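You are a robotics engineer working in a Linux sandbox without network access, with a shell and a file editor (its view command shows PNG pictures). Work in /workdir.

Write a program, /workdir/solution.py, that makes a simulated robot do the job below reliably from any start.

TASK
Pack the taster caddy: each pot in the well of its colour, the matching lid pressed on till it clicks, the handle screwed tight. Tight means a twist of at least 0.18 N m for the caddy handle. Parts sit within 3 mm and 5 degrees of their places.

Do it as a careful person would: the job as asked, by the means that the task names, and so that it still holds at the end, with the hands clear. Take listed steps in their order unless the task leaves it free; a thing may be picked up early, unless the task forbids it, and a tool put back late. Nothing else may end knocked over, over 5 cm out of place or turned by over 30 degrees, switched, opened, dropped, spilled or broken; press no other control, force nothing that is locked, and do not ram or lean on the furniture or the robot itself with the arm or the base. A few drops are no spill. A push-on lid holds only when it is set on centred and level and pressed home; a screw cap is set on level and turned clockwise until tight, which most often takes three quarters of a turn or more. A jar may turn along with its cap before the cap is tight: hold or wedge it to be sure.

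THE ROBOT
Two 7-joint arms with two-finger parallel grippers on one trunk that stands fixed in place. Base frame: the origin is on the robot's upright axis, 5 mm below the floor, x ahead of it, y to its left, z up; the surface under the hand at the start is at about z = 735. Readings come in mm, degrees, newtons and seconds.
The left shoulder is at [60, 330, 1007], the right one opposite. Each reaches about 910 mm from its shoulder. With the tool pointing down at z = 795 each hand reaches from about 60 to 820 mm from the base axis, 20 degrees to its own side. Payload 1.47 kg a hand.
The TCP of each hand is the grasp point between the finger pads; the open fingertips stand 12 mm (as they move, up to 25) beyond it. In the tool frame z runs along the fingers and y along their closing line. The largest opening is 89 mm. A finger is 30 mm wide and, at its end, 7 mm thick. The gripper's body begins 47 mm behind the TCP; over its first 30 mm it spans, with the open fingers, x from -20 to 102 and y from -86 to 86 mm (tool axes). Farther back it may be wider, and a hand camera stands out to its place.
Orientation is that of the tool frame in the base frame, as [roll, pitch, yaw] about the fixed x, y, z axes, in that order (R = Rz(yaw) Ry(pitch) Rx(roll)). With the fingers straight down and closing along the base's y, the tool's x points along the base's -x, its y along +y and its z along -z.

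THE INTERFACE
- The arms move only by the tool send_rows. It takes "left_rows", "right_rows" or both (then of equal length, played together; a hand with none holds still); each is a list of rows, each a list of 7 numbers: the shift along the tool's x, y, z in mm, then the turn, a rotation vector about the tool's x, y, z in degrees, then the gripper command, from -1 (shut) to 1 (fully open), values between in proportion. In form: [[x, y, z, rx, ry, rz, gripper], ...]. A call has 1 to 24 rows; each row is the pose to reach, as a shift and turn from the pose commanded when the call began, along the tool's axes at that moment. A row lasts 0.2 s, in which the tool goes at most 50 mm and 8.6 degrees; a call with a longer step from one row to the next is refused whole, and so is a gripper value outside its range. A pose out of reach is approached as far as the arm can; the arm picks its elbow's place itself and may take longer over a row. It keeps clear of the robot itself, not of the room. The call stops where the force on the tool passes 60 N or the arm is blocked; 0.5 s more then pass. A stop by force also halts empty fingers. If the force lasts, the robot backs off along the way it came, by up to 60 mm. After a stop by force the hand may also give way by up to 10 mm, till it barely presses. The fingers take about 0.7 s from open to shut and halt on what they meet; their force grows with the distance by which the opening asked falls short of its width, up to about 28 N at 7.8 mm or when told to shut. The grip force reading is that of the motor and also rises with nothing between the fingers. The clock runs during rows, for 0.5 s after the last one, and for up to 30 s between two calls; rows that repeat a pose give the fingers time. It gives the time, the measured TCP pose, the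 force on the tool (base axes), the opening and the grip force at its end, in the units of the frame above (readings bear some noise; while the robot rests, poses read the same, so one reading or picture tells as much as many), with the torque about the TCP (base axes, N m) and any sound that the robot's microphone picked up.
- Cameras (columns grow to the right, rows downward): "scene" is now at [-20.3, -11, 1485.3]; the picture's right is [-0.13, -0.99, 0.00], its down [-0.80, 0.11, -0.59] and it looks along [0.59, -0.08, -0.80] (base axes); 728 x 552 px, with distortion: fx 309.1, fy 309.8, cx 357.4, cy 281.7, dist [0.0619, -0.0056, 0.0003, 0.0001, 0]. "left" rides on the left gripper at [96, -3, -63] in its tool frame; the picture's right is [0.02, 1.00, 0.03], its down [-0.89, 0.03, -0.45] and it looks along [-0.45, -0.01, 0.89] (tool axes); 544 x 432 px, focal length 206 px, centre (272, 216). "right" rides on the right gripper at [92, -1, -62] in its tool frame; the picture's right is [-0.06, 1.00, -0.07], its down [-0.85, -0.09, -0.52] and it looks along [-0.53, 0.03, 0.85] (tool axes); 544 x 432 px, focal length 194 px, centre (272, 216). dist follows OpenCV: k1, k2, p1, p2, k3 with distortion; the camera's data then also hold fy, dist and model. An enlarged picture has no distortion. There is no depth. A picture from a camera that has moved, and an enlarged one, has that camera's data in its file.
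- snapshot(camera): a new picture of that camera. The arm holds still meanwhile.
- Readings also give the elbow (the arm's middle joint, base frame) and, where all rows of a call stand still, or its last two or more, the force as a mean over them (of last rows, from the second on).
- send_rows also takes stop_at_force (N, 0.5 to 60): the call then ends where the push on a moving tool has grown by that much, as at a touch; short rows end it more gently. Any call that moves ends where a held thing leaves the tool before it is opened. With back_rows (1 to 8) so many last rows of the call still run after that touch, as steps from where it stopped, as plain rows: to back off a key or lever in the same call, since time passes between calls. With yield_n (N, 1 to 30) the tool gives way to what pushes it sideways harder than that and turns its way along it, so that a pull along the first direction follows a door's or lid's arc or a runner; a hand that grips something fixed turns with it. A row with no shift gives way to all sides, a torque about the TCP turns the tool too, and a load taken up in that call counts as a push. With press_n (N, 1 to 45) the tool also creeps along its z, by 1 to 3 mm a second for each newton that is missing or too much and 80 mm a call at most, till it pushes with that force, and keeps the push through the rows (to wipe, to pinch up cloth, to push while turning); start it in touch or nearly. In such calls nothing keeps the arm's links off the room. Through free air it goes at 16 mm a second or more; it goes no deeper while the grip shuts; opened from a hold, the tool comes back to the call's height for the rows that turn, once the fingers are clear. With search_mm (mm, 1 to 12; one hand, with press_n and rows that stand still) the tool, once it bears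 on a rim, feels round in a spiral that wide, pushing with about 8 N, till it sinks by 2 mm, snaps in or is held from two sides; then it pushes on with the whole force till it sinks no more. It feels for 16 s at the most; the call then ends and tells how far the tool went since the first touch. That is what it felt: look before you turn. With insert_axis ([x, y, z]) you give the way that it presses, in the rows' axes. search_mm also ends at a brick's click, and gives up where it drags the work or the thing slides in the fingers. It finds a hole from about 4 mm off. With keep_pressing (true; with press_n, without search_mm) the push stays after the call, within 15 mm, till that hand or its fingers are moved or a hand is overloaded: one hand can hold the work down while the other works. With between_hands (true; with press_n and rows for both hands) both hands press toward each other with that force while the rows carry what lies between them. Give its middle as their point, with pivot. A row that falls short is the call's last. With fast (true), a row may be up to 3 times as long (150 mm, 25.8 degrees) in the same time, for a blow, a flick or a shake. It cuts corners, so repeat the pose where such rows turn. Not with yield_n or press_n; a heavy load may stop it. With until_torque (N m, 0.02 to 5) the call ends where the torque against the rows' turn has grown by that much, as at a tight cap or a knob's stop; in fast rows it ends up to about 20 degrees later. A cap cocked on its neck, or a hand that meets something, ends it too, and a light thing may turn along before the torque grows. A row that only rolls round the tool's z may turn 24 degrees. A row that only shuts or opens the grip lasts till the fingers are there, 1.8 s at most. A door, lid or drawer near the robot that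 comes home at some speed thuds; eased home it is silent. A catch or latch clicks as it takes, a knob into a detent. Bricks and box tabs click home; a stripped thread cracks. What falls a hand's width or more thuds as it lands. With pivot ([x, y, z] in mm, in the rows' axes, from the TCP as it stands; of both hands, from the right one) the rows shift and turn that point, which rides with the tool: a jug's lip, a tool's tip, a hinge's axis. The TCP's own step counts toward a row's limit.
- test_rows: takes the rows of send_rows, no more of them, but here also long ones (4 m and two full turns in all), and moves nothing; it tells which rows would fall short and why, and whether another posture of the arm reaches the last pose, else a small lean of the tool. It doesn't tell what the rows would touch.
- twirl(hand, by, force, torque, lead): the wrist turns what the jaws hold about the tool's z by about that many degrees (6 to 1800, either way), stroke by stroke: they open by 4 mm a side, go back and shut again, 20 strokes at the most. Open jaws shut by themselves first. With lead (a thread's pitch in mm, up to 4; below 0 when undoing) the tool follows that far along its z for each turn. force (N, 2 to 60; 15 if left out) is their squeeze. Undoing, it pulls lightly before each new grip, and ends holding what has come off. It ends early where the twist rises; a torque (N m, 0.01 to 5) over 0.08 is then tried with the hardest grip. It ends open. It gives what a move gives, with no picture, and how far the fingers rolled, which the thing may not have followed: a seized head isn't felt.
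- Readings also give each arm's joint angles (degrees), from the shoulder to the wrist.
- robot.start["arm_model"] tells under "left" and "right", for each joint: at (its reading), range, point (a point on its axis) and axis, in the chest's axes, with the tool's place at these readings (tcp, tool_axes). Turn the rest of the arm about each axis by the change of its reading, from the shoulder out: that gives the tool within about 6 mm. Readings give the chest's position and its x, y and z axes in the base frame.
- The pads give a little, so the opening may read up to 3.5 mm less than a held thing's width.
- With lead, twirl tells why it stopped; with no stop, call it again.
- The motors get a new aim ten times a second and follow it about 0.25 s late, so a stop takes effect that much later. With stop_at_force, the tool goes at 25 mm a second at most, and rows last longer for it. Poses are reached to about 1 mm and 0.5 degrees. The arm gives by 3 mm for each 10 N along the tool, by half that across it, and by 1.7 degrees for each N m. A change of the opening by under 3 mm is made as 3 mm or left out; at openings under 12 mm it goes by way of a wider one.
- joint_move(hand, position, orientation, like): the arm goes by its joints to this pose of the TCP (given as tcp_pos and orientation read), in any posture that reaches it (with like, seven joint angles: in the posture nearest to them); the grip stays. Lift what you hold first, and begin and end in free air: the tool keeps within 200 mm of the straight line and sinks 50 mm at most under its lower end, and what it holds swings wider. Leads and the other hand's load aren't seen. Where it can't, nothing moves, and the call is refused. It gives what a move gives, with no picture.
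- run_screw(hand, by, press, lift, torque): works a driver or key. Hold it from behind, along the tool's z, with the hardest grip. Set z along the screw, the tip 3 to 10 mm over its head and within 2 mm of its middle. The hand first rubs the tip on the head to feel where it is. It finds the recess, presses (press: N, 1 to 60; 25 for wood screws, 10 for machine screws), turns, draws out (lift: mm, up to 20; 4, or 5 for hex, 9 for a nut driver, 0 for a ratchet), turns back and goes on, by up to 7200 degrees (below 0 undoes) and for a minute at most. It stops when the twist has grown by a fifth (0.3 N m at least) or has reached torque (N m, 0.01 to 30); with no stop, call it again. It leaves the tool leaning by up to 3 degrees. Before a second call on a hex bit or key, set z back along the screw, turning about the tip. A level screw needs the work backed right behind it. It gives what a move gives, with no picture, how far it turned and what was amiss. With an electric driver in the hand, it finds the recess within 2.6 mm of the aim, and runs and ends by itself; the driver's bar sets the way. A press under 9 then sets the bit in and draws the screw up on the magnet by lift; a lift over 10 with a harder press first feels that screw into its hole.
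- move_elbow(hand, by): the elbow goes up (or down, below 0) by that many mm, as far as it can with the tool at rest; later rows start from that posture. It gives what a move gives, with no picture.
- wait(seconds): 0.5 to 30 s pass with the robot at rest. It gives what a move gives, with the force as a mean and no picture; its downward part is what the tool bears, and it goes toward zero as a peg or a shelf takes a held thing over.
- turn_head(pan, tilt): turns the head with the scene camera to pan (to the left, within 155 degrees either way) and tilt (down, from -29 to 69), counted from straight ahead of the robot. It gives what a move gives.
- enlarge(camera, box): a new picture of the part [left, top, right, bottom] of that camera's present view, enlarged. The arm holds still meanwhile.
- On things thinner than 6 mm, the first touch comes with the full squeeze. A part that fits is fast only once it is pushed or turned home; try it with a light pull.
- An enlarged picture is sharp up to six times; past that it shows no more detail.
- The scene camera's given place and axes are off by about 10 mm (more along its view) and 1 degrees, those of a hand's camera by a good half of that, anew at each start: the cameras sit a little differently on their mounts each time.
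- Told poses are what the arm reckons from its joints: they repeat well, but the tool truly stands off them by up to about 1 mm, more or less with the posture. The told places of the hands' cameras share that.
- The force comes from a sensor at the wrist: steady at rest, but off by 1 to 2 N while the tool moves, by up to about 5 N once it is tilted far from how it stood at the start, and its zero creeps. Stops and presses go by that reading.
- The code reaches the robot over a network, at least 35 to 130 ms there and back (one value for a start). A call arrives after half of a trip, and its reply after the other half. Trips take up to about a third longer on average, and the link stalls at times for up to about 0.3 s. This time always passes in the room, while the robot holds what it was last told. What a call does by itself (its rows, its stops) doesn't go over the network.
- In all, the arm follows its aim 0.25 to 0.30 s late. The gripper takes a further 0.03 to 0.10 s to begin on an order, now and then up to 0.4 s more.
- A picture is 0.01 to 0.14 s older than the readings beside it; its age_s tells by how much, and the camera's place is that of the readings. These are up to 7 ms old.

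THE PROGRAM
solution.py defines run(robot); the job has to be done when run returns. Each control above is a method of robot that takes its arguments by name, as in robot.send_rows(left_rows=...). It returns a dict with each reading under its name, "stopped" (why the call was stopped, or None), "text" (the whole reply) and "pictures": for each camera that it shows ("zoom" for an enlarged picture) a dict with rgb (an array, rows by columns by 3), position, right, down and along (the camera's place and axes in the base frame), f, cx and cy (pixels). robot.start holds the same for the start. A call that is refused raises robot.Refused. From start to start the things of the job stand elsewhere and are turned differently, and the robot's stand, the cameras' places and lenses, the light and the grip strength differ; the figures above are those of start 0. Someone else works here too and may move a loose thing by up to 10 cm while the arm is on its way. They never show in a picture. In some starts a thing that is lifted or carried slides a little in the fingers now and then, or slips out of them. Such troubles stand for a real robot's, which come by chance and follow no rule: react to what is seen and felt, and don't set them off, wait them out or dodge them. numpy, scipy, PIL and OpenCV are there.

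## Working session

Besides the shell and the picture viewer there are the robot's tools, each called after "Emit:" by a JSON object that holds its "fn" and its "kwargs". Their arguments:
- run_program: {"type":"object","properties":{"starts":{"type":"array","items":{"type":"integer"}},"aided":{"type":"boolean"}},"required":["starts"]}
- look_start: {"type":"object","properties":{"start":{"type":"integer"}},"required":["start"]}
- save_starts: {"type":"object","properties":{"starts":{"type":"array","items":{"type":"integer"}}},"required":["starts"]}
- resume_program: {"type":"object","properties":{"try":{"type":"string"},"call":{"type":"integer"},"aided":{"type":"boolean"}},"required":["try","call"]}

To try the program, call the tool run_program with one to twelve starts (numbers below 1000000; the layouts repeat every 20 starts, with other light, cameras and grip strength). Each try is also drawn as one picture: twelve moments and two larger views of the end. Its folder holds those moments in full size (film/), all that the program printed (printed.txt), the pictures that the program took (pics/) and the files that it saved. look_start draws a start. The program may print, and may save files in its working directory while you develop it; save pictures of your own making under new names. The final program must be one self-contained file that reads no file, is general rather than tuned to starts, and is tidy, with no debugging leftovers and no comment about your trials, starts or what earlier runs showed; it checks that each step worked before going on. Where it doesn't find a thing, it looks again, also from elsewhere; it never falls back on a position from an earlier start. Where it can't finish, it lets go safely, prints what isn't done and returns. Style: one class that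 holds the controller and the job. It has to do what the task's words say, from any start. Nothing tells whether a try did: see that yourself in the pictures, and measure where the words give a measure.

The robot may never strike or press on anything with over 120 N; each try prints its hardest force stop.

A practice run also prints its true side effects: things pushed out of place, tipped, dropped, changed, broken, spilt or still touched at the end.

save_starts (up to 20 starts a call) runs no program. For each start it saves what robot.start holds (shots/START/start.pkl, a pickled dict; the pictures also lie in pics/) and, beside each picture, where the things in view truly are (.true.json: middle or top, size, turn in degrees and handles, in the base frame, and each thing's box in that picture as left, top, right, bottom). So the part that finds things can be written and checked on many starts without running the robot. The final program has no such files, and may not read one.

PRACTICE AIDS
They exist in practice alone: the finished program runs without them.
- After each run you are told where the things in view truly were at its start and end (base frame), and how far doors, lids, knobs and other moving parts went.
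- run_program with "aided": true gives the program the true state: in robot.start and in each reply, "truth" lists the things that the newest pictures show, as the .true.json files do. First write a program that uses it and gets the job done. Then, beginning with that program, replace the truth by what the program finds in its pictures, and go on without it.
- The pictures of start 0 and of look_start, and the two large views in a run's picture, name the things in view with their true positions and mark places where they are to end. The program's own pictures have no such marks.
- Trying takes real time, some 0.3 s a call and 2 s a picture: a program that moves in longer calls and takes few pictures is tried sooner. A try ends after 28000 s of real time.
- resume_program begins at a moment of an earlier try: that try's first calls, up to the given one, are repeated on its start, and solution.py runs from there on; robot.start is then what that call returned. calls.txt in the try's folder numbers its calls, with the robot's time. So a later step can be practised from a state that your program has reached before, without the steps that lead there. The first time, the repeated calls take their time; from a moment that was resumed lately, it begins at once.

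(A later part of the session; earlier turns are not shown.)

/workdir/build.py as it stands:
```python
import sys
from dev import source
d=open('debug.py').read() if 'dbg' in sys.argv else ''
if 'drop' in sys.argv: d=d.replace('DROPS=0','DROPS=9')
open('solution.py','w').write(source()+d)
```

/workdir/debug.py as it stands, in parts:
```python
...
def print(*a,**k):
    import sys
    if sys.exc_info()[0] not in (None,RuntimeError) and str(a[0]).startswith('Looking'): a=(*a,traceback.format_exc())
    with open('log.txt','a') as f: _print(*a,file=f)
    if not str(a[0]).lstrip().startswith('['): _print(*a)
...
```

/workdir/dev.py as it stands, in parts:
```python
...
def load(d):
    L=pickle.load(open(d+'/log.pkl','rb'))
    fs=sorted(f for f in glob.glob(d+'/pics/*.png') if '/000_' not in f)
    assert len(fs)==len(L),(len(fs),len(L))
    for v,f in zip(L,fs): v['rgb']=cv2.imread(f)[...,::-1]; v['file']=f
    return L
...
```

View /workdir/tmp/m.png

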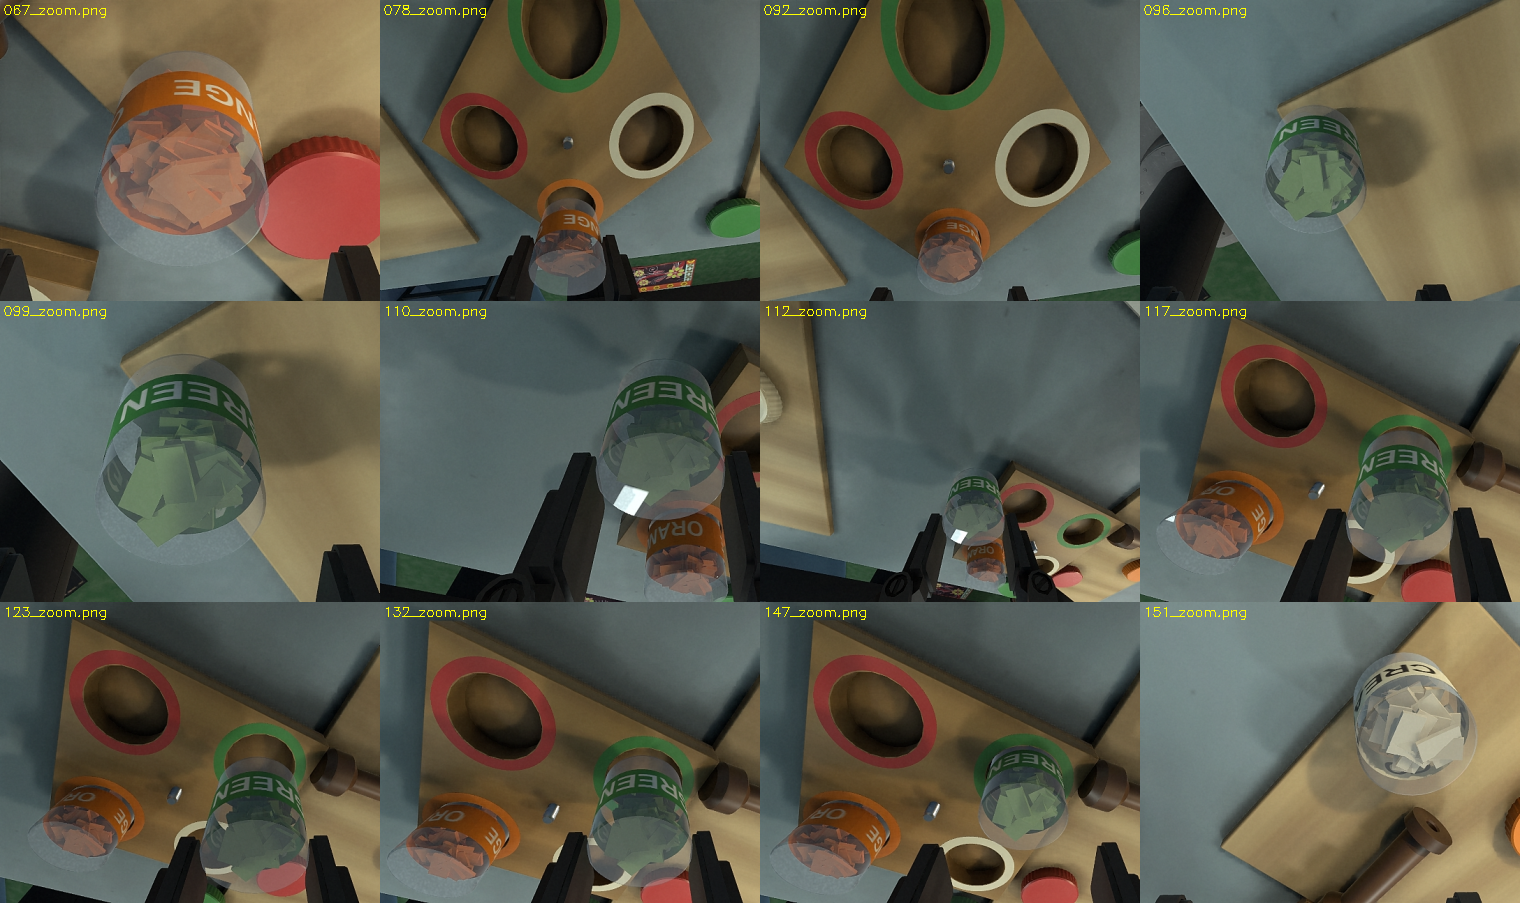

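```bash
cd /workdir && cp solution.py /tmp/sol_before.py && python3 build.py && cmp solution.py /tmp/sol_before.py && echo same && python3 lint.py; wc -l solution.py; ls runs | tail -12; sed -n 60,125p runs/047_start29209/calls.txt | cut -c1-220
```

```text
same
unused method __init__
unused fn run
no doc: ['unit', 'bearing', 'angle', 'signed_angle', 'turn_vector', 'turned_over', 'name_of', 'is_lying', 'is_upright', 'project', 'framed', 'normals', 'nearer_hand', 'raised', 'picture_view', 'best_first', 'silhouette', 'surest_first', 'distance_to_leaflet', 'from_frame', 'run', 'posed', 'misses', 'seen', 'share', '__init__', 'pose', 'is_gripping', 'check_fit', 'see_leaflet', 'doubtful', 'beside', 'clicked', 'run', 'merit', 'gap', 'ease', 'merit']
1812 lines
1812 solution.py
045_start12241
046_start17347
047_start20020
047_start21041
047_start22062
047_start23083
047_start24104
047_start25125
047_start26146
047_start27167
047_start28188
047_start29209
60 116.6 s send_rows
61 119.4 s send_rows
62 120.2 s send_rows
63 121.3 s wait
64 121.4 s enlarge
65 122.5 s send_rows
66 123.4 s send_rows
67 124.2 s send_rows
68 125.0 s send_rows
69 129.7 s send_rows
70 131.5 s send_rows
71 132.3 s send_rows
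72 133.1 s send_rows
73 134.2 s send_rows
74 135.6 s send_rows
75 136.6 s wait
76 136.7 s enlarge
77 141.1 s joint_move
78 142.2 s wait
79 142.3 s enlarge
80 144.6 s joint_move
81 145.7 s wait
82 145.8 s enlarge
83 148.1 s send_rows
84 151.0 s send_rows
85 152.2 s send_rows
86 153.3 s wait
87 154.3 s send_rows
88 158.6 s send_rows
89 159.4 s send_rows
90 160.5 s wait
91 160.5 s enlarge
92 162.0 s wait
93 162.1 s enlarge
94 163.5 s send_rows
95 165.8 s send_rows
96 166.7 s send_rows
97 167.7 s wait
98 167.8 s enlarge
99 169.1 s send_rows
100 170.1 s send_rows
101 170.9 s send_rows
102 172.0 s wait
103 172.1 s enlarge
104 173.5 s send_rows
105 174.3 s send_rows
106 175.2 s send_rows
107 176.0 s send_rows
108 176.9 s send_rows
109 177.8 s send_rows
110 178.8 s wait
111 179.0 s enlarge
112 180.0 s send_rows
113 180.8 s send_rows
114 181.7 s send_rows
115 182.5 s send_rows
116 183.3 s send_rows
117 187.7 s send_rows
118 189.5 s send_rows
119 190.3 s send_rows
120 191.1 s send_rows
121 192.0 s send_rows
122 193.0 s send_rows
123 194.0 s send_rows
124 195.1 s wait
125 195.2 s enlarge
```

```bash
cd /workdir && cat runs/047_start29209/printed.txt | cut -c1-250; ls runs/047_start29209
```

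```text
Looking again: the red pot slipped out of the fingers.
Looking again: the red pot isn't where it was seen.
Looking again: the handle slipped out of the fingers.
The handle is tight at 0.27 N m.
The caddy is packed.
calls.txt
film
film.png
pics
printed.txt
solution.py
```

```bash
cd /workdir && ls runs/047_start29209/film; ls runs/047_start29209/pics | sed -n 85,125p; python3 - <<E
import json,glob
for f in sorted(glob.glob('runs/047_start29209/pics/*.json')):
    n=int(f.split('/')[-1][:3])
    if 88<=n<=114:
        d=json.load(open(f)); print(f.split('/')[-1], {k:d[k] for k in d if k in('position','t','age_s')})
E
```

```text
00_0s.png
01_38s.png
02_68s.png
03_123s.png
04_159s.png
05_225s.png
06_288s.png
07_427s.png
08_531s.png
09_759s.png
10_901s.png
11_1020s.png
208_zoom.json
208_zoom.png
211_zoom.json
211_zoom.png
216_zoom.json
216_zoom.png
219_zoom.json
219_zoom.png
230_zoom.json
230_zoom.png
240_zoom.json
240_zoom.png
243_zoom.json
243_zoom.png
245_zoom.json
245_zoom.png
246_zoom.json
246_zoom.png
247_zoom.json
247_zoom.png
251_zoom.json
251_zoom.png
254_zoom.json
254_zoom.png
257_zoom.json
257_zoom.png
261_zoom.json
261_zoom.png
264_zoom.json
264_zoom.png
273_zoom.json
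273_zoom.png
287_zoom.json
287_zoom.png
292_zoom.json
292_zoom.png
296_zoom.json
296_zoom.png
307_zoom.json
307_zoom.png
332_zoom.json
092_zoom.json {'position': [563.2, -66.2, 897.7], 'age_s': 0.03}
096_zoom.json {'position': [484.7, 334.7, 940.9], 'age_s': 0.027}
099_zoom.json {'position': [493.8, 328.5, 898.4], 'age_s': 0.019}
110_zoom.json {'position': [685.5, -33.7, 879.8], 'age_s': 0.049}
112_zoom.json {'position': [685.5, -33.7, 879.8], 'age_s': 0.038}
```

View /workdir/runs/047_start29209/film.png

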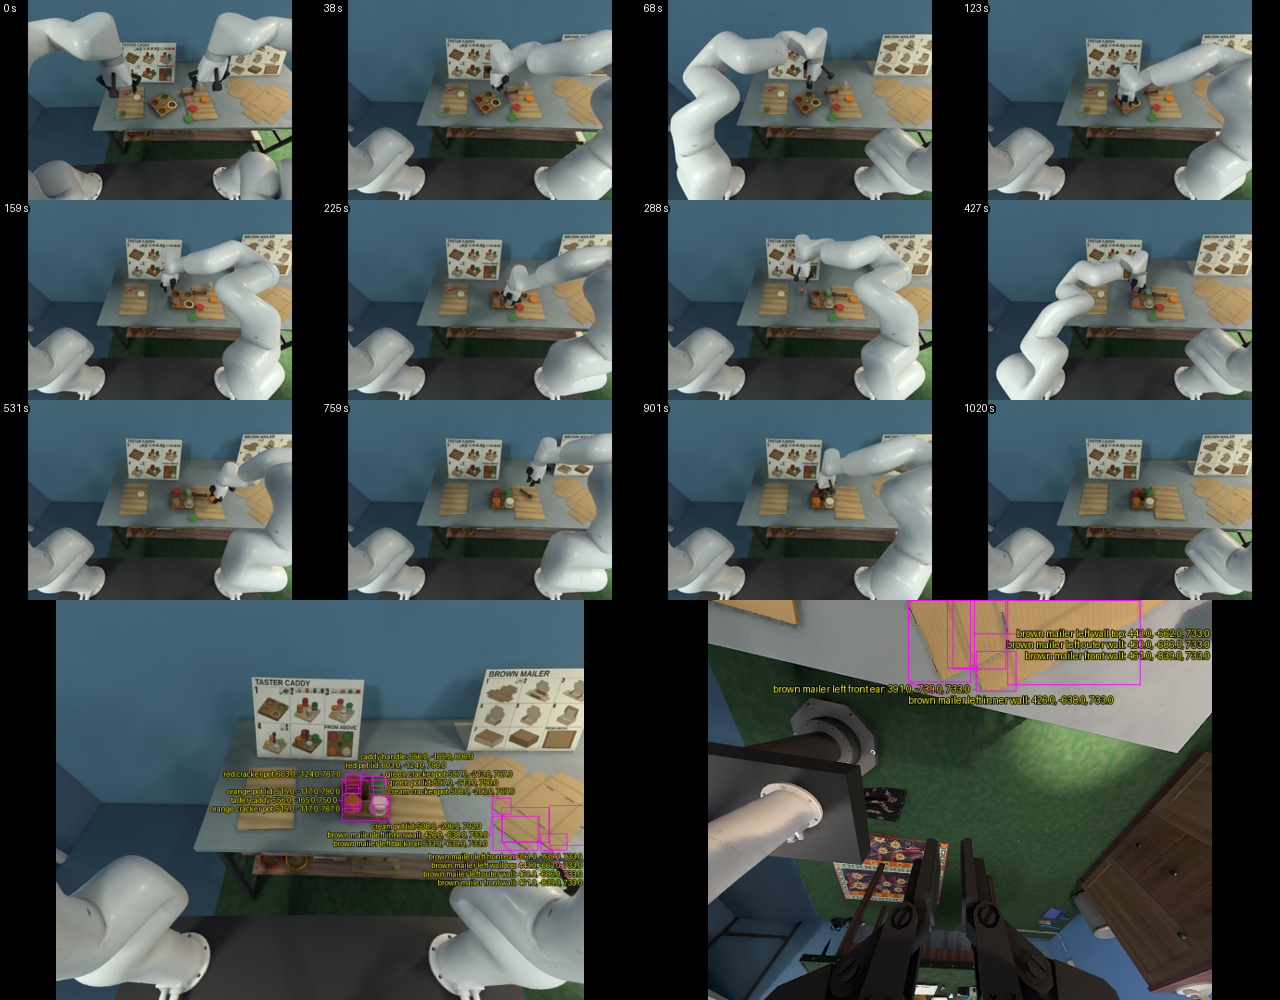

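```bash
cd /workdir && cp solution.py /tmp/sol_clean_v047.py && cat > solution.py <<'E'
def run(robot):
    r = robot.snapshot(camera="scene")
    print(r["t"], r["right_tcp_pos"], r["left_tcp_pos"])
    for t in r["truth"]:
        if "caddy" in str(t)[:60]:
            print(str(t)[:300])
E
```

```text
(no output)
```

Emit:
{"fn": "resume_program", "kwargs": {"try": "047_start29209", "call": 87, "aided": true}}

```text
start 29209: the program crashed; ended at 154 s after 1 calls; force stops 0; side effects: caddy pot green is still touched; picture: runs/048_start29209/film.png
truly, at the start (base frame, mm): taster caddy middle [536.0, -55.0, 750.0], turned -57.0 degrees; red cracker pot middle [646.0, 221.0, 766.0], turned -93.0 degrees; green cracker pot middle [444.0, 250.0, 766.0], turned -138.0 degrees; orange cracker pot middle [551.0, -239.0, 766.0], turned -99.0 degrees; cream cracker pot middle [682.0, -351.0, 766.0], turned 179.0 degrees; red pot lid middle [490.0, -259.0, 745.0], turned 88.0 degrees; green pot lid middle [412.0, -216.0, 742.0], turned 10.0 degrees; orange pot lid middle [565.0, -359.0, 745.0], turned -91.0 degrees; cream pot lid middle [609.0, 138.0, 745.0], turned -85.0 degrees; caddy handle middle [622.0, -237.0, 750.0], turned 170.0 degrees; caddy parts board middle [552.0, -312.0, 736.0], turned 92.0 degrees; caddy parts board middle [581.0, 184.0, 736.0], turned 91.0 degrees
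truly, at the end (base frame, mm): taster caddy middle [536.0, -55.0, 750.0], turned -57.0 degrees; red cracker pot middle [646.0, 221.0, 766.0], turned -93.0 degrees; green cracker pot middle [444.0, 250.0, 780.0], turned -138.0 degrees; orange cracker pot middle [475.0, -41.0, 767.0], turned -75.0 degrees; cream cracker pot middle [682.0, -351.0, 766.0], turned 179.0 degrees; red pot lid middle [490.0, -259.0, 745.0], turned 88.0 degrees; green pot lid middle [412.0, -216.0, 742.0], turned 10.0 degrees; orange pot lid middle [565.0, -359.0, 745.0], turned -91.0 degrees; cream pot lid middle [609.0, 138.0, 745.0], turned -85.0 degrees; caddy handle middle [622.0, -237.0, 750.0], turned 170.0 degrees; caddy parts board middle [581.0, 184.0, 736.0], turned 91.0 degrees
truly, parts that move: brown mailer left front ear turns from 90 (shut) to 0 (open) degrees: -0 at the start, -0 to -0 on the way, -0 at the end; brown mailer left inner wall turns from 90 (shut) to 0 (open) degrees: 0 at the start, 0 to 0 on the way, 0 at the end; brown mailer left wall top turns from 90 (shut) to 0 (open) degrees: 0 at the start, 0 to 0 on the way, 0 at the end; brown mailer left outer wall turns from 90 (shut) to 0 (open) degrees: 0 at the start, 0 to 0 on the way, 0 at the end; brown mailer front wall turns from 90 (shut) to 0 (open) degrees: 0 at the start, 0 to 0 on the way, 0 at the end; brown mailer left back ear turns from 90 (shut) to 0 (open) degrees: 0 at the start, 0 to 0 on the way, 0 at the end; brown mailer left lid wing turns from 90 (shut) to 0 (open) degrees: 0 at the start, 0 to 0 on the way, 0 at the end
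Traceback (most recent call last):
  File "solution.py", line 3, in run
    print(r["t"], r["right_tcp_pos"], r["left_tcp_pos"])
          ~^^^^^
KeyError: 't'
```

```bash
cd /workdir && cat > solution.py <<'E'
def run(robot):
    print(robot.start["text"][:1500])
E
grep -n "def carry" -A75 /tmp/sol_clean_v047.py | head -150
```

```text
1033:    def carry(self, pose):
1034-        """Take the held part to a pose, or to above it, on a way that is short, low and easy for the arm."""
1035-        hand, start = self.held.hand, raised(self.pose(self.held.hand), 15)
1036-        middle, side = (start[0] + pose[0]) / 2, heading(bearing(pose[0] - start[0]) + 90)
1037-        straight = straight_way(hand, start, pose, 20)
1038-        detours = [[], joint_way(hand, start, pose)]
1039-        detours += [[(middle + by * side, straight[len(straight) // 2][1])] for by in (50, -50, 100, -100)]
1040-        detours += [[(middle - back * AHEAD, axes) for _, axes in (start, pose)] for back in (60, 140)]
1041-        routes = []
1042-        for detour in detours:
1043-            way, lifts = self.hop([start, *detour, pose])
1044-            eases = [posture(hand, *stop)[1] for stop in way]
1045-            lack = min(min(eases) + 5, min(eases) - min(eases[0], eases[-1], 9) + 3, 139 - lifts.max(), 0)
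1046-            routes.append((1000 * lack - lifts.sum() - 30 * len(way), way))
1047-        way = max(routes, key=lambda route: route[0])[1]
1048-        self.move(hand, way[0], step=10, within=5)
1049-        for k in range(1, len(way), 24):
1050-            self.send(hand, way[k:k + 24])
1051-        self.move(hand, way[-1], within=5)
1052-
1053-    # ------------------------------------------------------------------ looking
1054-
1055-    def enlarged(self, camera, view, points):
1056-        """An enlarged picture of the part of a camera's view that holds some points."""
1057-        pixels = project(view, points)
1058-        low = np.clip(pixels.min(0), 0, view.size - 60)
1059-        box = np.r_[low, np.clip(pixels.max(0), low + 60, view.size)].astype(int).tolist()
1060-        view = picture_view(self.robot.enlarge(camera=camera, box=box)["pictures"]["zoom"])
1061-        return corrected(view, self.camera_error.get(camera, np.zeros(6)))
1062-
1063-    def look(self, hand, things, margin):
1064-        """A hand camera's view of some things, taken once the arm has come to rest."""
1065-        self.note(self.robot.wait(seconds=0.5))
1066-        (place, axes), mount = self.pose(hand), self.mounts[hand]
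1067-        points = np.vstack([hull(item) + margin * shift for item in things for shift in (AHEAD, -AHEAD, LEFT, -LEFT)])
1068-        view = self.enlarged(hand, moved(mount, eye=place + axes @ mount.eye, axes=axes @ mount.axes), points)
1069-        width = self.state[hand + "_width"]
1070-        view.screens = [(place + axes @ [x, side * (width / 2 + 7), finger_length(width) - 39], axes[:, 2], 40, 9)
1071-                        for x in (-9, 9) for side in (-1, 1)]
1072-        return view
1073-
1074-    def look_from(self, hand, item, margin, roll, distance=220, forward=28, aside=0, lean=0):
1075-        """Go to where a hand's camera has a thing at a distance and in a direction, and look at it.
1076-
1077-        roll is the wrist's last joint, roughly; lean tips the hand sideways."""
1078-        outward, side = bearing(item.place - SHOULDER[hand]), SIDE[hand]
1079-        sight = turn(AHEAD, aside) @ turn(LEFT, -forward) @ UP
1080-        balls, choices = hand_balls(self.opening[hand]), []
1081-        for out, more in product(range(-10, 60, 5), (0, 20, -20, 45, -45, 90, -90)):
1082-            axes = leaning(outward, out) @ leaning(outward + 90 * side, lean) @ pointing_down(
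1083-                outward + 180 + side * (roll + more))
1084-            pose = item.place - axes @ (self.mounts[hand].eye + distance * sight), axes
1085-            pose = raised(pose, max(self.level + SAFE_HEIGHT - lowest(pose, balls), 0))
1086-            lack = min(posture(hand, *pose)[1] - 6, self.gaps([pose], balls)[0][0] - 24, 0)
1087-            choices.append((10 * lack - abs(out) - abs(more) / 2, pose))
1088-        self.bring(hand, max(choices, key=lambda choice: choice[0])[1])
1089-        return self.look(hand, [item], margin)
1090-
1091-    def overview(self):
1092-        """Enlarged pictures of the whole work from the head, with the arms out of sight."""
1093-        self.park(SIDE)
1094-        if not self.scene:
1095-            self.note(self.robot.turn_head(pan=0, tilt=52))
1096-            self.scene = picture_view(self.robot.snapshot(camera="scene")["pictures"]["scene"])
1097-        return [self.enlarged("scene", self.scene, [650, y, self.level] + CORNERS * [420, 260, 0])
1098-                for y in (370, -370, 0)]
1099-
1100-    def calibrate(self, hand):
1101-        """Measure the caddy and the error of a hand's camera on each other. The first hand to
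1102-        do it also finds the size of the kit, and the height of the work by touch."""
1103-        first = not self.camera_error
1104-        views = [self.look_from(hand, self.caddy, 45 if first else 12, -150, 230, 15, 25)]
1105-        caddy = self.caddy
1106-        if first:
1107-            guesses = [moved(caddy, scale=caddy.scale * size) for size in np.arange(0.88, 1.14, 0.04)]
1108-            seen = best_first([fit(guess, views, (8, 5, 3, 2), (30, 30, 0, 2, 2, 5, 10))
```

Emit:
{"fn": "resume_program", "kwargs": {"try": "047_start29209", "call": 88, "aided": true}}

```text
start 29209: the program ran to its end; ended at 159 s after 0 calls; force stops 0; side effects: caddy pot green is still touched; picture: runs/049_start29209/film.png
truly, at the start (base frame, mm): taster caddy middle [536.0, -55.0, 750.0], turned -57.0 degrees; red cracker pot middle [646.0, 221.0, 766.0], turned -93.0 degrees; green cracker pot middle [444.0, 250.0, 766.0], turned -138.0 degrees; orange cracker pot middle [551.0, -239.0, 766.0], turned -99.0 degrees; cream cracker pot middle [682.0, -351.0, 766.0], turned 179.0 degrees; red pot lid middle [490.0, -259.0, 745.0], turned 88.0 degrees; green pot lid middle [412.0, -216.0, 742.0], turned 10.0 degrees; orange pot lid middle [565.0, -359.0, 745.0], turned -91.0 degrees; cream pot lid middle [609.0, 138.0, 745.0], turned -85.0 degrees; caddy handle middle [622.0, -237.0, 750.0], turned 170.0 degrees; caddy parts board middle [552.0, -312.0, 736.0], turned 92.0 degrees; caddy parts board middle [581.0, 184.0, 736.0], turned 91.0 degrees
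truly, at the end (base frame, mm): taster caddy middle [546.0, -96.0, 750.0], turned -75.0 degrees; red cracker pot middle [646.0, 221.0, 766.0], turned -93.0 degrees; green cracker pot middle [603.0, -65.0, 782.0], turned -166.0 degrees; orange cracker pot middle [492.0, -63.0, 767.0], turned -93.0 degrees; cream cracker pot middle [682.0, -351.0, 766.0], turned 179.0 degrees; red pot lid middle [490.0, -259.0, 745.0], turned 88.0 degrees; green pot lid middle [412.0, -216.0, 742.0], turned 10.0 degrees; orange pot lid middle [565.0, -359.0, 745.0], turned -91.0 degrees; cream pot lid middle [609.0, 138.0, 745.0], turned -85.0 degrees; caddy handle middle [622.0, -237.0, 750.0], turned 170.0 degrees; caddy parts board middle [552.0, -312.0, 736.0], turned 92.0 degrees; caddy parts board middle [581.0, 184.0, 736.0], turned 91.0 degrees; caddy leaflet middle [875.0, 44.0, 864.0], turned -93.0 degrees
t: 158.6
left_tcp_pos: [250.3, 689.6, 1030.0]
left_orientation: [-179.9, -0.1, -10.2]
left_wrist_force: [-0.5, -0.4, -0.1]
left_ft_torque: [0.06, -0.09, 0.01]
left_width: 88.9
left_grasp_force: 0.0
left_joint angles: [-59.4, -14.0, -2.5, 121.2, -0.5, 72.7, -71.8]
left_elbow: [48.0, 314.1, 1304.1]
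right_tcp_pos: [600.4, -66.3, 823.8]
right_orientation: [179.9, -0.2, 24.0]
right_wrist_force: [0.0, 0.3, 2.6]
right_ft_torque: [-0.05, -0.03, 0.0]
right_width: 46.0
right_grasp_force: 15.8
right_joint angles: [32.9, 34.2, -8.3, 94.2, 5.8, 51.8, -1.5]
right_elbow: [238.0, -223.1, 1220.1]
right joints allow a turn about the tool's z of: [200.0, -210.0]
chest position: [0.1, -0.1, 1006.9]
chest axes: [[1.0, 0.0, 0.0001], [0.0, 1.0, 0.0], [-0.0001, 0.0, 1.0]]
head pan, tilt: [0.1, 51.9]
```

```bash
cd /workdir; cat src/30*.py
```

```text
    """Finds the kit, moves the arms and packs the caddy. A step that fails raises RuntimeError."""

    def __init__(self, robot):
        self.robot, self.state = robot, robot.start
        self.sounds = []
        self.opening = dict.fromkeys(SIDE, FULL_OPENING)
        self.parked = set()
        self.mounts = {}
        for hand in SIDE:
            view, (place, axes) = picture_view(robot.start["pictures"][hand]), self.pose(hand)
            self.mounts[hand] = moved(view, eye=(view.eye - place) @ axes, axes=axes.T @ view.axes)
        self.scene = None
        self.camera_error, self.palette = {}, {}
        self.level, self.caddy, self.wells, self.leaflet, self.boards = ROUGH_LEVEL, None, {}, None, []
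        self.parts, self.packed, self.fallen, self.silent, self.inspected = {}, set(), {}, set(), []
        self.laid, self.misses = set(), Counter()
        self.held, self.tare = None, np.zeros(3)

    # ------------------------------------------------------------------ moving

    def note(self, reply):
        """Keep the readings and the sounds of a reply."""
        self.state = reply
        self.sounds += [line for line in reply["text"].splitlines() if line.startswith("heard")]
        return reply

    def pose(self, hand):
        axes = Rotation.from_euler("xyz", self.state[hand + "_orientation"], degrees=True).as_matrix()
        return np.array(self.state[hand + "_tcp_pos"], float), axes

    def send(self, hand, poses, **options):
        """One call that takes the tool through the given poses. Gives why it stopped, if it did."""
        here, axes = self.pose(hand)
        grip = float(np.clip(2 * self.opening[hand] / FULL_OPENING - 1, -1, 1))
        rows = [[*((p - here) @ axes).tolist(), *turn_vector(axes.T @ r).tolist(), grip] for p, r in poses]
        reply = self.note(self.robot.send_rows(**{hand + "_rows": rows}, **options))
        gone = "left the tool" in (reply["stopped"] or "")
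        if self.held and (gone or not self.is_gripping(hand, self.held.grip)):
            self.note(self.robot.wait(seconds=1))
            if not self.is_gripping(hand, self.held.grip):
                self.lose_hold()
        return None if gone else reply["stopped"]

    def is_gripping(self, hand, grip):
        return abs(self.state[hand + "_width"] - grip.width + 1) < 4.5 and self.state[hand + "_grasp_force"] > 1.5

    def lose_hold(self):
        """Note where the held part was lost, and end the step."""
        held, self.held = self.held, None
        self.fallen[name_of(held)] = self.pose(held.hand)[0]
        self.set_opening(held.hand, held.grip.opening)
        raise RuntimeError(f"the {name_of(held)} slipped out of the fingers")

    def move(self, hand, pose, step=30.0, within=2.5):
        """Go straight to a pose through free air."""
        for _ in range(6):
            self.send(hand, straight_way(hand, self.pose(hand), pose, step)[:24])
            here, axes = self.pose(hand)
            off = np.linalg.norm(here - pose[0]), turn_between(axes, pose[1])
            if off[0] < within and off[1] < 1.5:
                return
        if off[0] > 4 or off[1] > 3:
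            raise RuntimeError(f"the {hand} hand didn't get where it was sent")

    def feel(self, hand, pose, force=3.0, step=2.0):
        """Go slowly towards a pose until the tool touches something. Tells whether it did."""
        step = max(step, np.linalg.norm(pose[0] - self.pose(hand)[0]) / 23.5)
        return bool(self.send(hand, straight_way(hand, self.pose(hand), pose, step)[:24], stop_at_force=force))

    def press(self, hand, force, rows=6, **options):
        """Push straight down with a force, drawing the hand in by as much as the push spreads the arm."""
        place, axes = self.pose(hand)
        more = force - (self.state[hand + "_wrist_force"][2] - self.tare[2])
        pose = place + ARM_SPREAD * more * heading(bearing(SHOULDER[hand] - place)), axes
        self.send(hand, [pose] * rows, press_n=force, insert_axis=(-axes[2]).tolist(), **options)

    def set_opening(self, hand, opening):
        """Open or shut the fingers where they are."""
        if abs(opening - self.opening[hand]) > 0.5:
            self.opening[hand] = opening
            self.send(hand, [self.pose(hand)])

    def room(self, points, skip=None):
        """How far points are from the caddy, the leaflet and all parts but the one named."""
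        gaps = [distance_to(item, points) for item in [self.caddy, *self.parts.values()]
                if item and name_of(item) != skip]
        if self.leaflet:
            gaps.append(distance_to_leaflet(self.leaflet, points) - (6 if "scene" in self.camera_error else 40))
        return np.min([np.full(points.shape[:-1], 1000.0), *gaps], axis=0)

    def gaps(self, poses, balls, skip=None):
        """At each pose, the least gap from balls that ride on the tool to the things, and to the ground."""
        points = np.array([place + balls[:, :3] @ axes.T for place, axes in poses])
        ground = self.level + BOARD_THICKNESS * (inside_boards(self.boards, points) > -7)
        return (self.room(points, skip) - balls[:, 3]).min(1), (points[..., 2] - balls[:, 3] - ground).min(1)

    def rise(self, hand):
        """Draw the empty hand up until it is above the things round it."""
        pose, balls = self.pose(hand), hand_balls(self.opening[hand])
        for by in max(self.level + SAFE_HEIGHT - lowest(pose, balls), 0) + np.arange(0, 90, 10):
            if self.gaps([raised(pose, by)], balls)[0][0] > 22:
                break
        if by > 3:
            self.move(hand, raised(pose, by), step=15, within=8)

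    def refuge(self, hand, pose, by):
        """A pose above the given one, drawn in as far as the arm's reach needs."""
        place, axes = raised(pose, by)
        inward = heading(bearing(SHOULDER[hand] - place))
        for pull in range(0, 200, 10):
            if posture(hand, place + pull * inward, axes)[1] > 5 and self.gaps(
                    [(place + pull * inward, axes)], np.array([[0, 0, -75, 120]]))[0][0] > 15:
                return place + pull * inward, axes
        return place, axes

    def travel(self, hand, pose):
        """Take the empty hand to a pose by its joints, by a higher way where the direct one isn't clear."""
        self.rise(hand)
        balls = hand_balls(self.opening[hand])
        least = min(self.gaps([self.pose(hand), pose], balls)[0].min() - 4, 20)
        routes = []
        for by in (0, 40, 100, 170):
            stops = [self.refuge(hand, end, by) for end in (self.pose(hand), pose) if by] + [pose]
            joints = [np.array(self.state[hand + "_joint angles"])] + [posture(hand, *stop)[0] for stop in stops]
            way = [pose_of(hand, q) for a, b in zip(joints, joints[1:]) for q in np.linspace(a, b, 25)]
            things, ground = self.gaps(way, balls)
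            routes.append((min(things.min() - least, ground.min() - SAFE_HEIGHT + 18, 0), stops, joints[1:]))
        _, stops, joints = max(routes, key=lambda route: route[0])
        self.parked.discard(hand)
        for (place, axes), like in zip(stops, joints):
            orientation = Rotation.from_matrix(axes).as_euler("xyz", degrees=True)
            try:
                self.note(self.robot.joint_move(hand=hand, position=place.tolist(),
                                                orientation=orientation.tolist(), like=like.tolist()))
            except self.robot.Refused:
                self.move(hand, (place, axes))
            if np.linalg.norm(self.pose(hand)[0] - place) > 10:
                raise RuntimeError(f"the {hand} arm was stopped on its way")

    def park(self, hands):
        """Take hands out to their sides, clear of the work and of the head's sight."""
        for hand in hands:
            if hand not in self.parked:
                self.travel(hand, (np.array([250.0, 690 * SIDE[hand], 1030]), pointing_down(170 * SIDE[hand])))
                self.parked.add(hand)

    def bring(self, hand, pose):
        """Bring a hand to the work, with the other one out of its way."""
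        self.park([other for other in SIDE if other != hand])
        self.travel(hand, pose)

    def hop(self, stops):
        """The poses on a way through some stops, each raised just enough for the held part to clear all things."""
        held, load = self.held, hull(self.held)
        balls = np.vstack([hand_balls(held.grip.width), np.c_[load, np.zeros(len(load))]])
        way = stops[:1] + [pose for a, b in zip(stops, stops[1:]) for pose in straight_way(held.hand, a, b, 20)]
        steps, lifts = np.arange(len(way)), np.zeros(len(way))
        low = steps
        while len(low) and lifts.max() < 140:
            things, ground = self.gaps([raised(way[k], lifts[k]) for k in low], balls, name_of(held))
            low = low[(things < 16) | (ground < 10)]
            lifts[low] += 6
        lifts = (lifts - 16 * (np.abs(steps[:, None] - steps) - 1).clip(0)).max(1)
        return [raised(pose, lift) for pose, lift in zip(way, lifts)], lifts

    def carry(self, pose):
        """Take the held part to a pose, or to above it, on a way that is short, low and easy for the arm."""
        hand, start = self.held.hand, raised(self.pose(self.held.hand), 15)
        middle, side = (start[0] + pose[0]) / 2, heading(bearing(pose[0] - start[0]) + 90)
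        straight = straight_way(hand, start, pose, 20)
        detours = [[], joint_way(hand, start, pose)]
        detours += [[(middle + by * side, straight[len(straight) // 2][1])] for by in (50, -50, 100, -100)]
        detours += [[(middle - back * AHEAD, axes) for _, axes in (start, pose)] for back in (60, 140)]
        routes = []
        for detour in detours:
            way, lifts = self.hop([start, *detour, pose])
            eases = [posture(hand, *stop)[1] for stop in way]
            lack = min(min(eases) + 5, min(eases) - min(eases[0], eases[-1], 9) + 3, 139 - lifts.max(), 0)
            routes.append((1000 * lack - lifts.sum() - 30 * len(way), way))
        way = max(routes, key=lambda route: route[0])[1]
        self.move(hand, way[0], step=10, within=5)
        for k in range(1, len(way), 24):
            self.send(hand, way[k:k + 24])
        self.move(hand, way[-1], within=5)
```

Emit:
{"fn": "resume_program", "kwargs": {"try": "047_start29209", "call": 87, "aided": true}}

```text
start 29209: the program ran to its end; ended at 154 s after 0 calls; force stops 0; side effects: caddy pot green is still touched; picture: runs/050_start29209/film.png
truly, at the start (base frame, mm): taster caddy middle [536.0, -55.0, 750.0], turned -57.0 degrees; red cracker pot middle [646.0, 221.0, 766.0], turned -93.0 degrees; green cracker pot middle [444.0, 250.0, 766.0], turned -138.0 degrees; orange cracker pot middle [551.0, -239.0, 766.0], turned -99.0 degrees; cream cracker pot middle [682.0, -351.0, 766.0], turned 179.0 degrees; red pot lid middle [490.0, -259.0, 745.0], turned 88.0 degrees; green pot lid middle [412.0, -216.0, 742.0], turned 10.0 degrees; orange pot lid middle [565.0, -359.0, 745.0], turned -91.0 degrees; cream pot lid middle [609.0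, 138.0, 745.0], turned -85.0 degrees; caddy handle middle [622.0, -237.0, 750.0], turned 170.0 degrees; caddy parts board middle [552.0, -312.0, 736.0], turned 92.0 degrees; caddy parts board middle [581.0, 184.0, 736.0], turned 91.0 degrees
truly, at the end (base frame, mm): taster caddy middle [536.0, -55.0, 750.0], turned -57.0 degrees; red cracker pot middle [646.0, 221.0, 766.0], turned -93.0 degrees; green cracker pot middle [444.0, 250.0, 780.0], turned -138.0 degrees; orange cracker pot middle [475.0, -41.0, 767.0], turned -75.0 degrees; cream cracker pot middle [682.0, -351.0, 766.0], turned 179.0 degrees; red pot lid middle [490.0, -259.0, 745.0], turned 88.0 degrees; orange pot lid middle [565.0, -359.0, 745.0], turned -91.0 degrees; cream pot lid middle [609.0, 138.0, 745.0], turned -85.0 degrees; caddy handle middle [622.0, -237.0, 750.0], turned 170.0 degrees; caddy parts board middle [581.0, 184.0, 736.0], turned 91.0 degrees
t: 154.3
left_tcp_pos: [250.3, 689.6, 1030.0]
left_orientation: [-179.9, -0.1, -10.2]
left_wrist_force: [-0.6, -0.5, 0.0]
left_ft_torque: [0.05, -0.1, 0.0]
left_width: 88.9
left_grasp_force: 0.0
left_joint angles: [-59.4, -14.0, -2.5, 121.2, -0.5, 72.7, -71.8]
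left_elbow: [48.0, 314.1, 1304.1]
right_tcp_pos: [443.5, 249.9, 802.4]
right_orientation: [180.0, 0.1, 59.8]
right_wrist_force: [0.0, 0.0, -1.1]
right_ft_torque: [-0.01, -0.01, 0.0]
right_width: 46.3
right_grasp_force: 18.5
right_joint angles: [56.1, 57.6, 0.9, 56.8, -0.9, 65.7, -2.9]
right_elbow: [213.0, -101.1, 1120.1]
right joints allow a turn about the tool's z of: [190.0, -190.0]
chest position: [0.1, -0.1, 1006.9]
chest axes: [[1.0, 0.0, 0.0], [0.0, 1.0, 0.0], [0.0, 0.0, 1.0]]
head pan, tilt: [0.1, 51.9]
```

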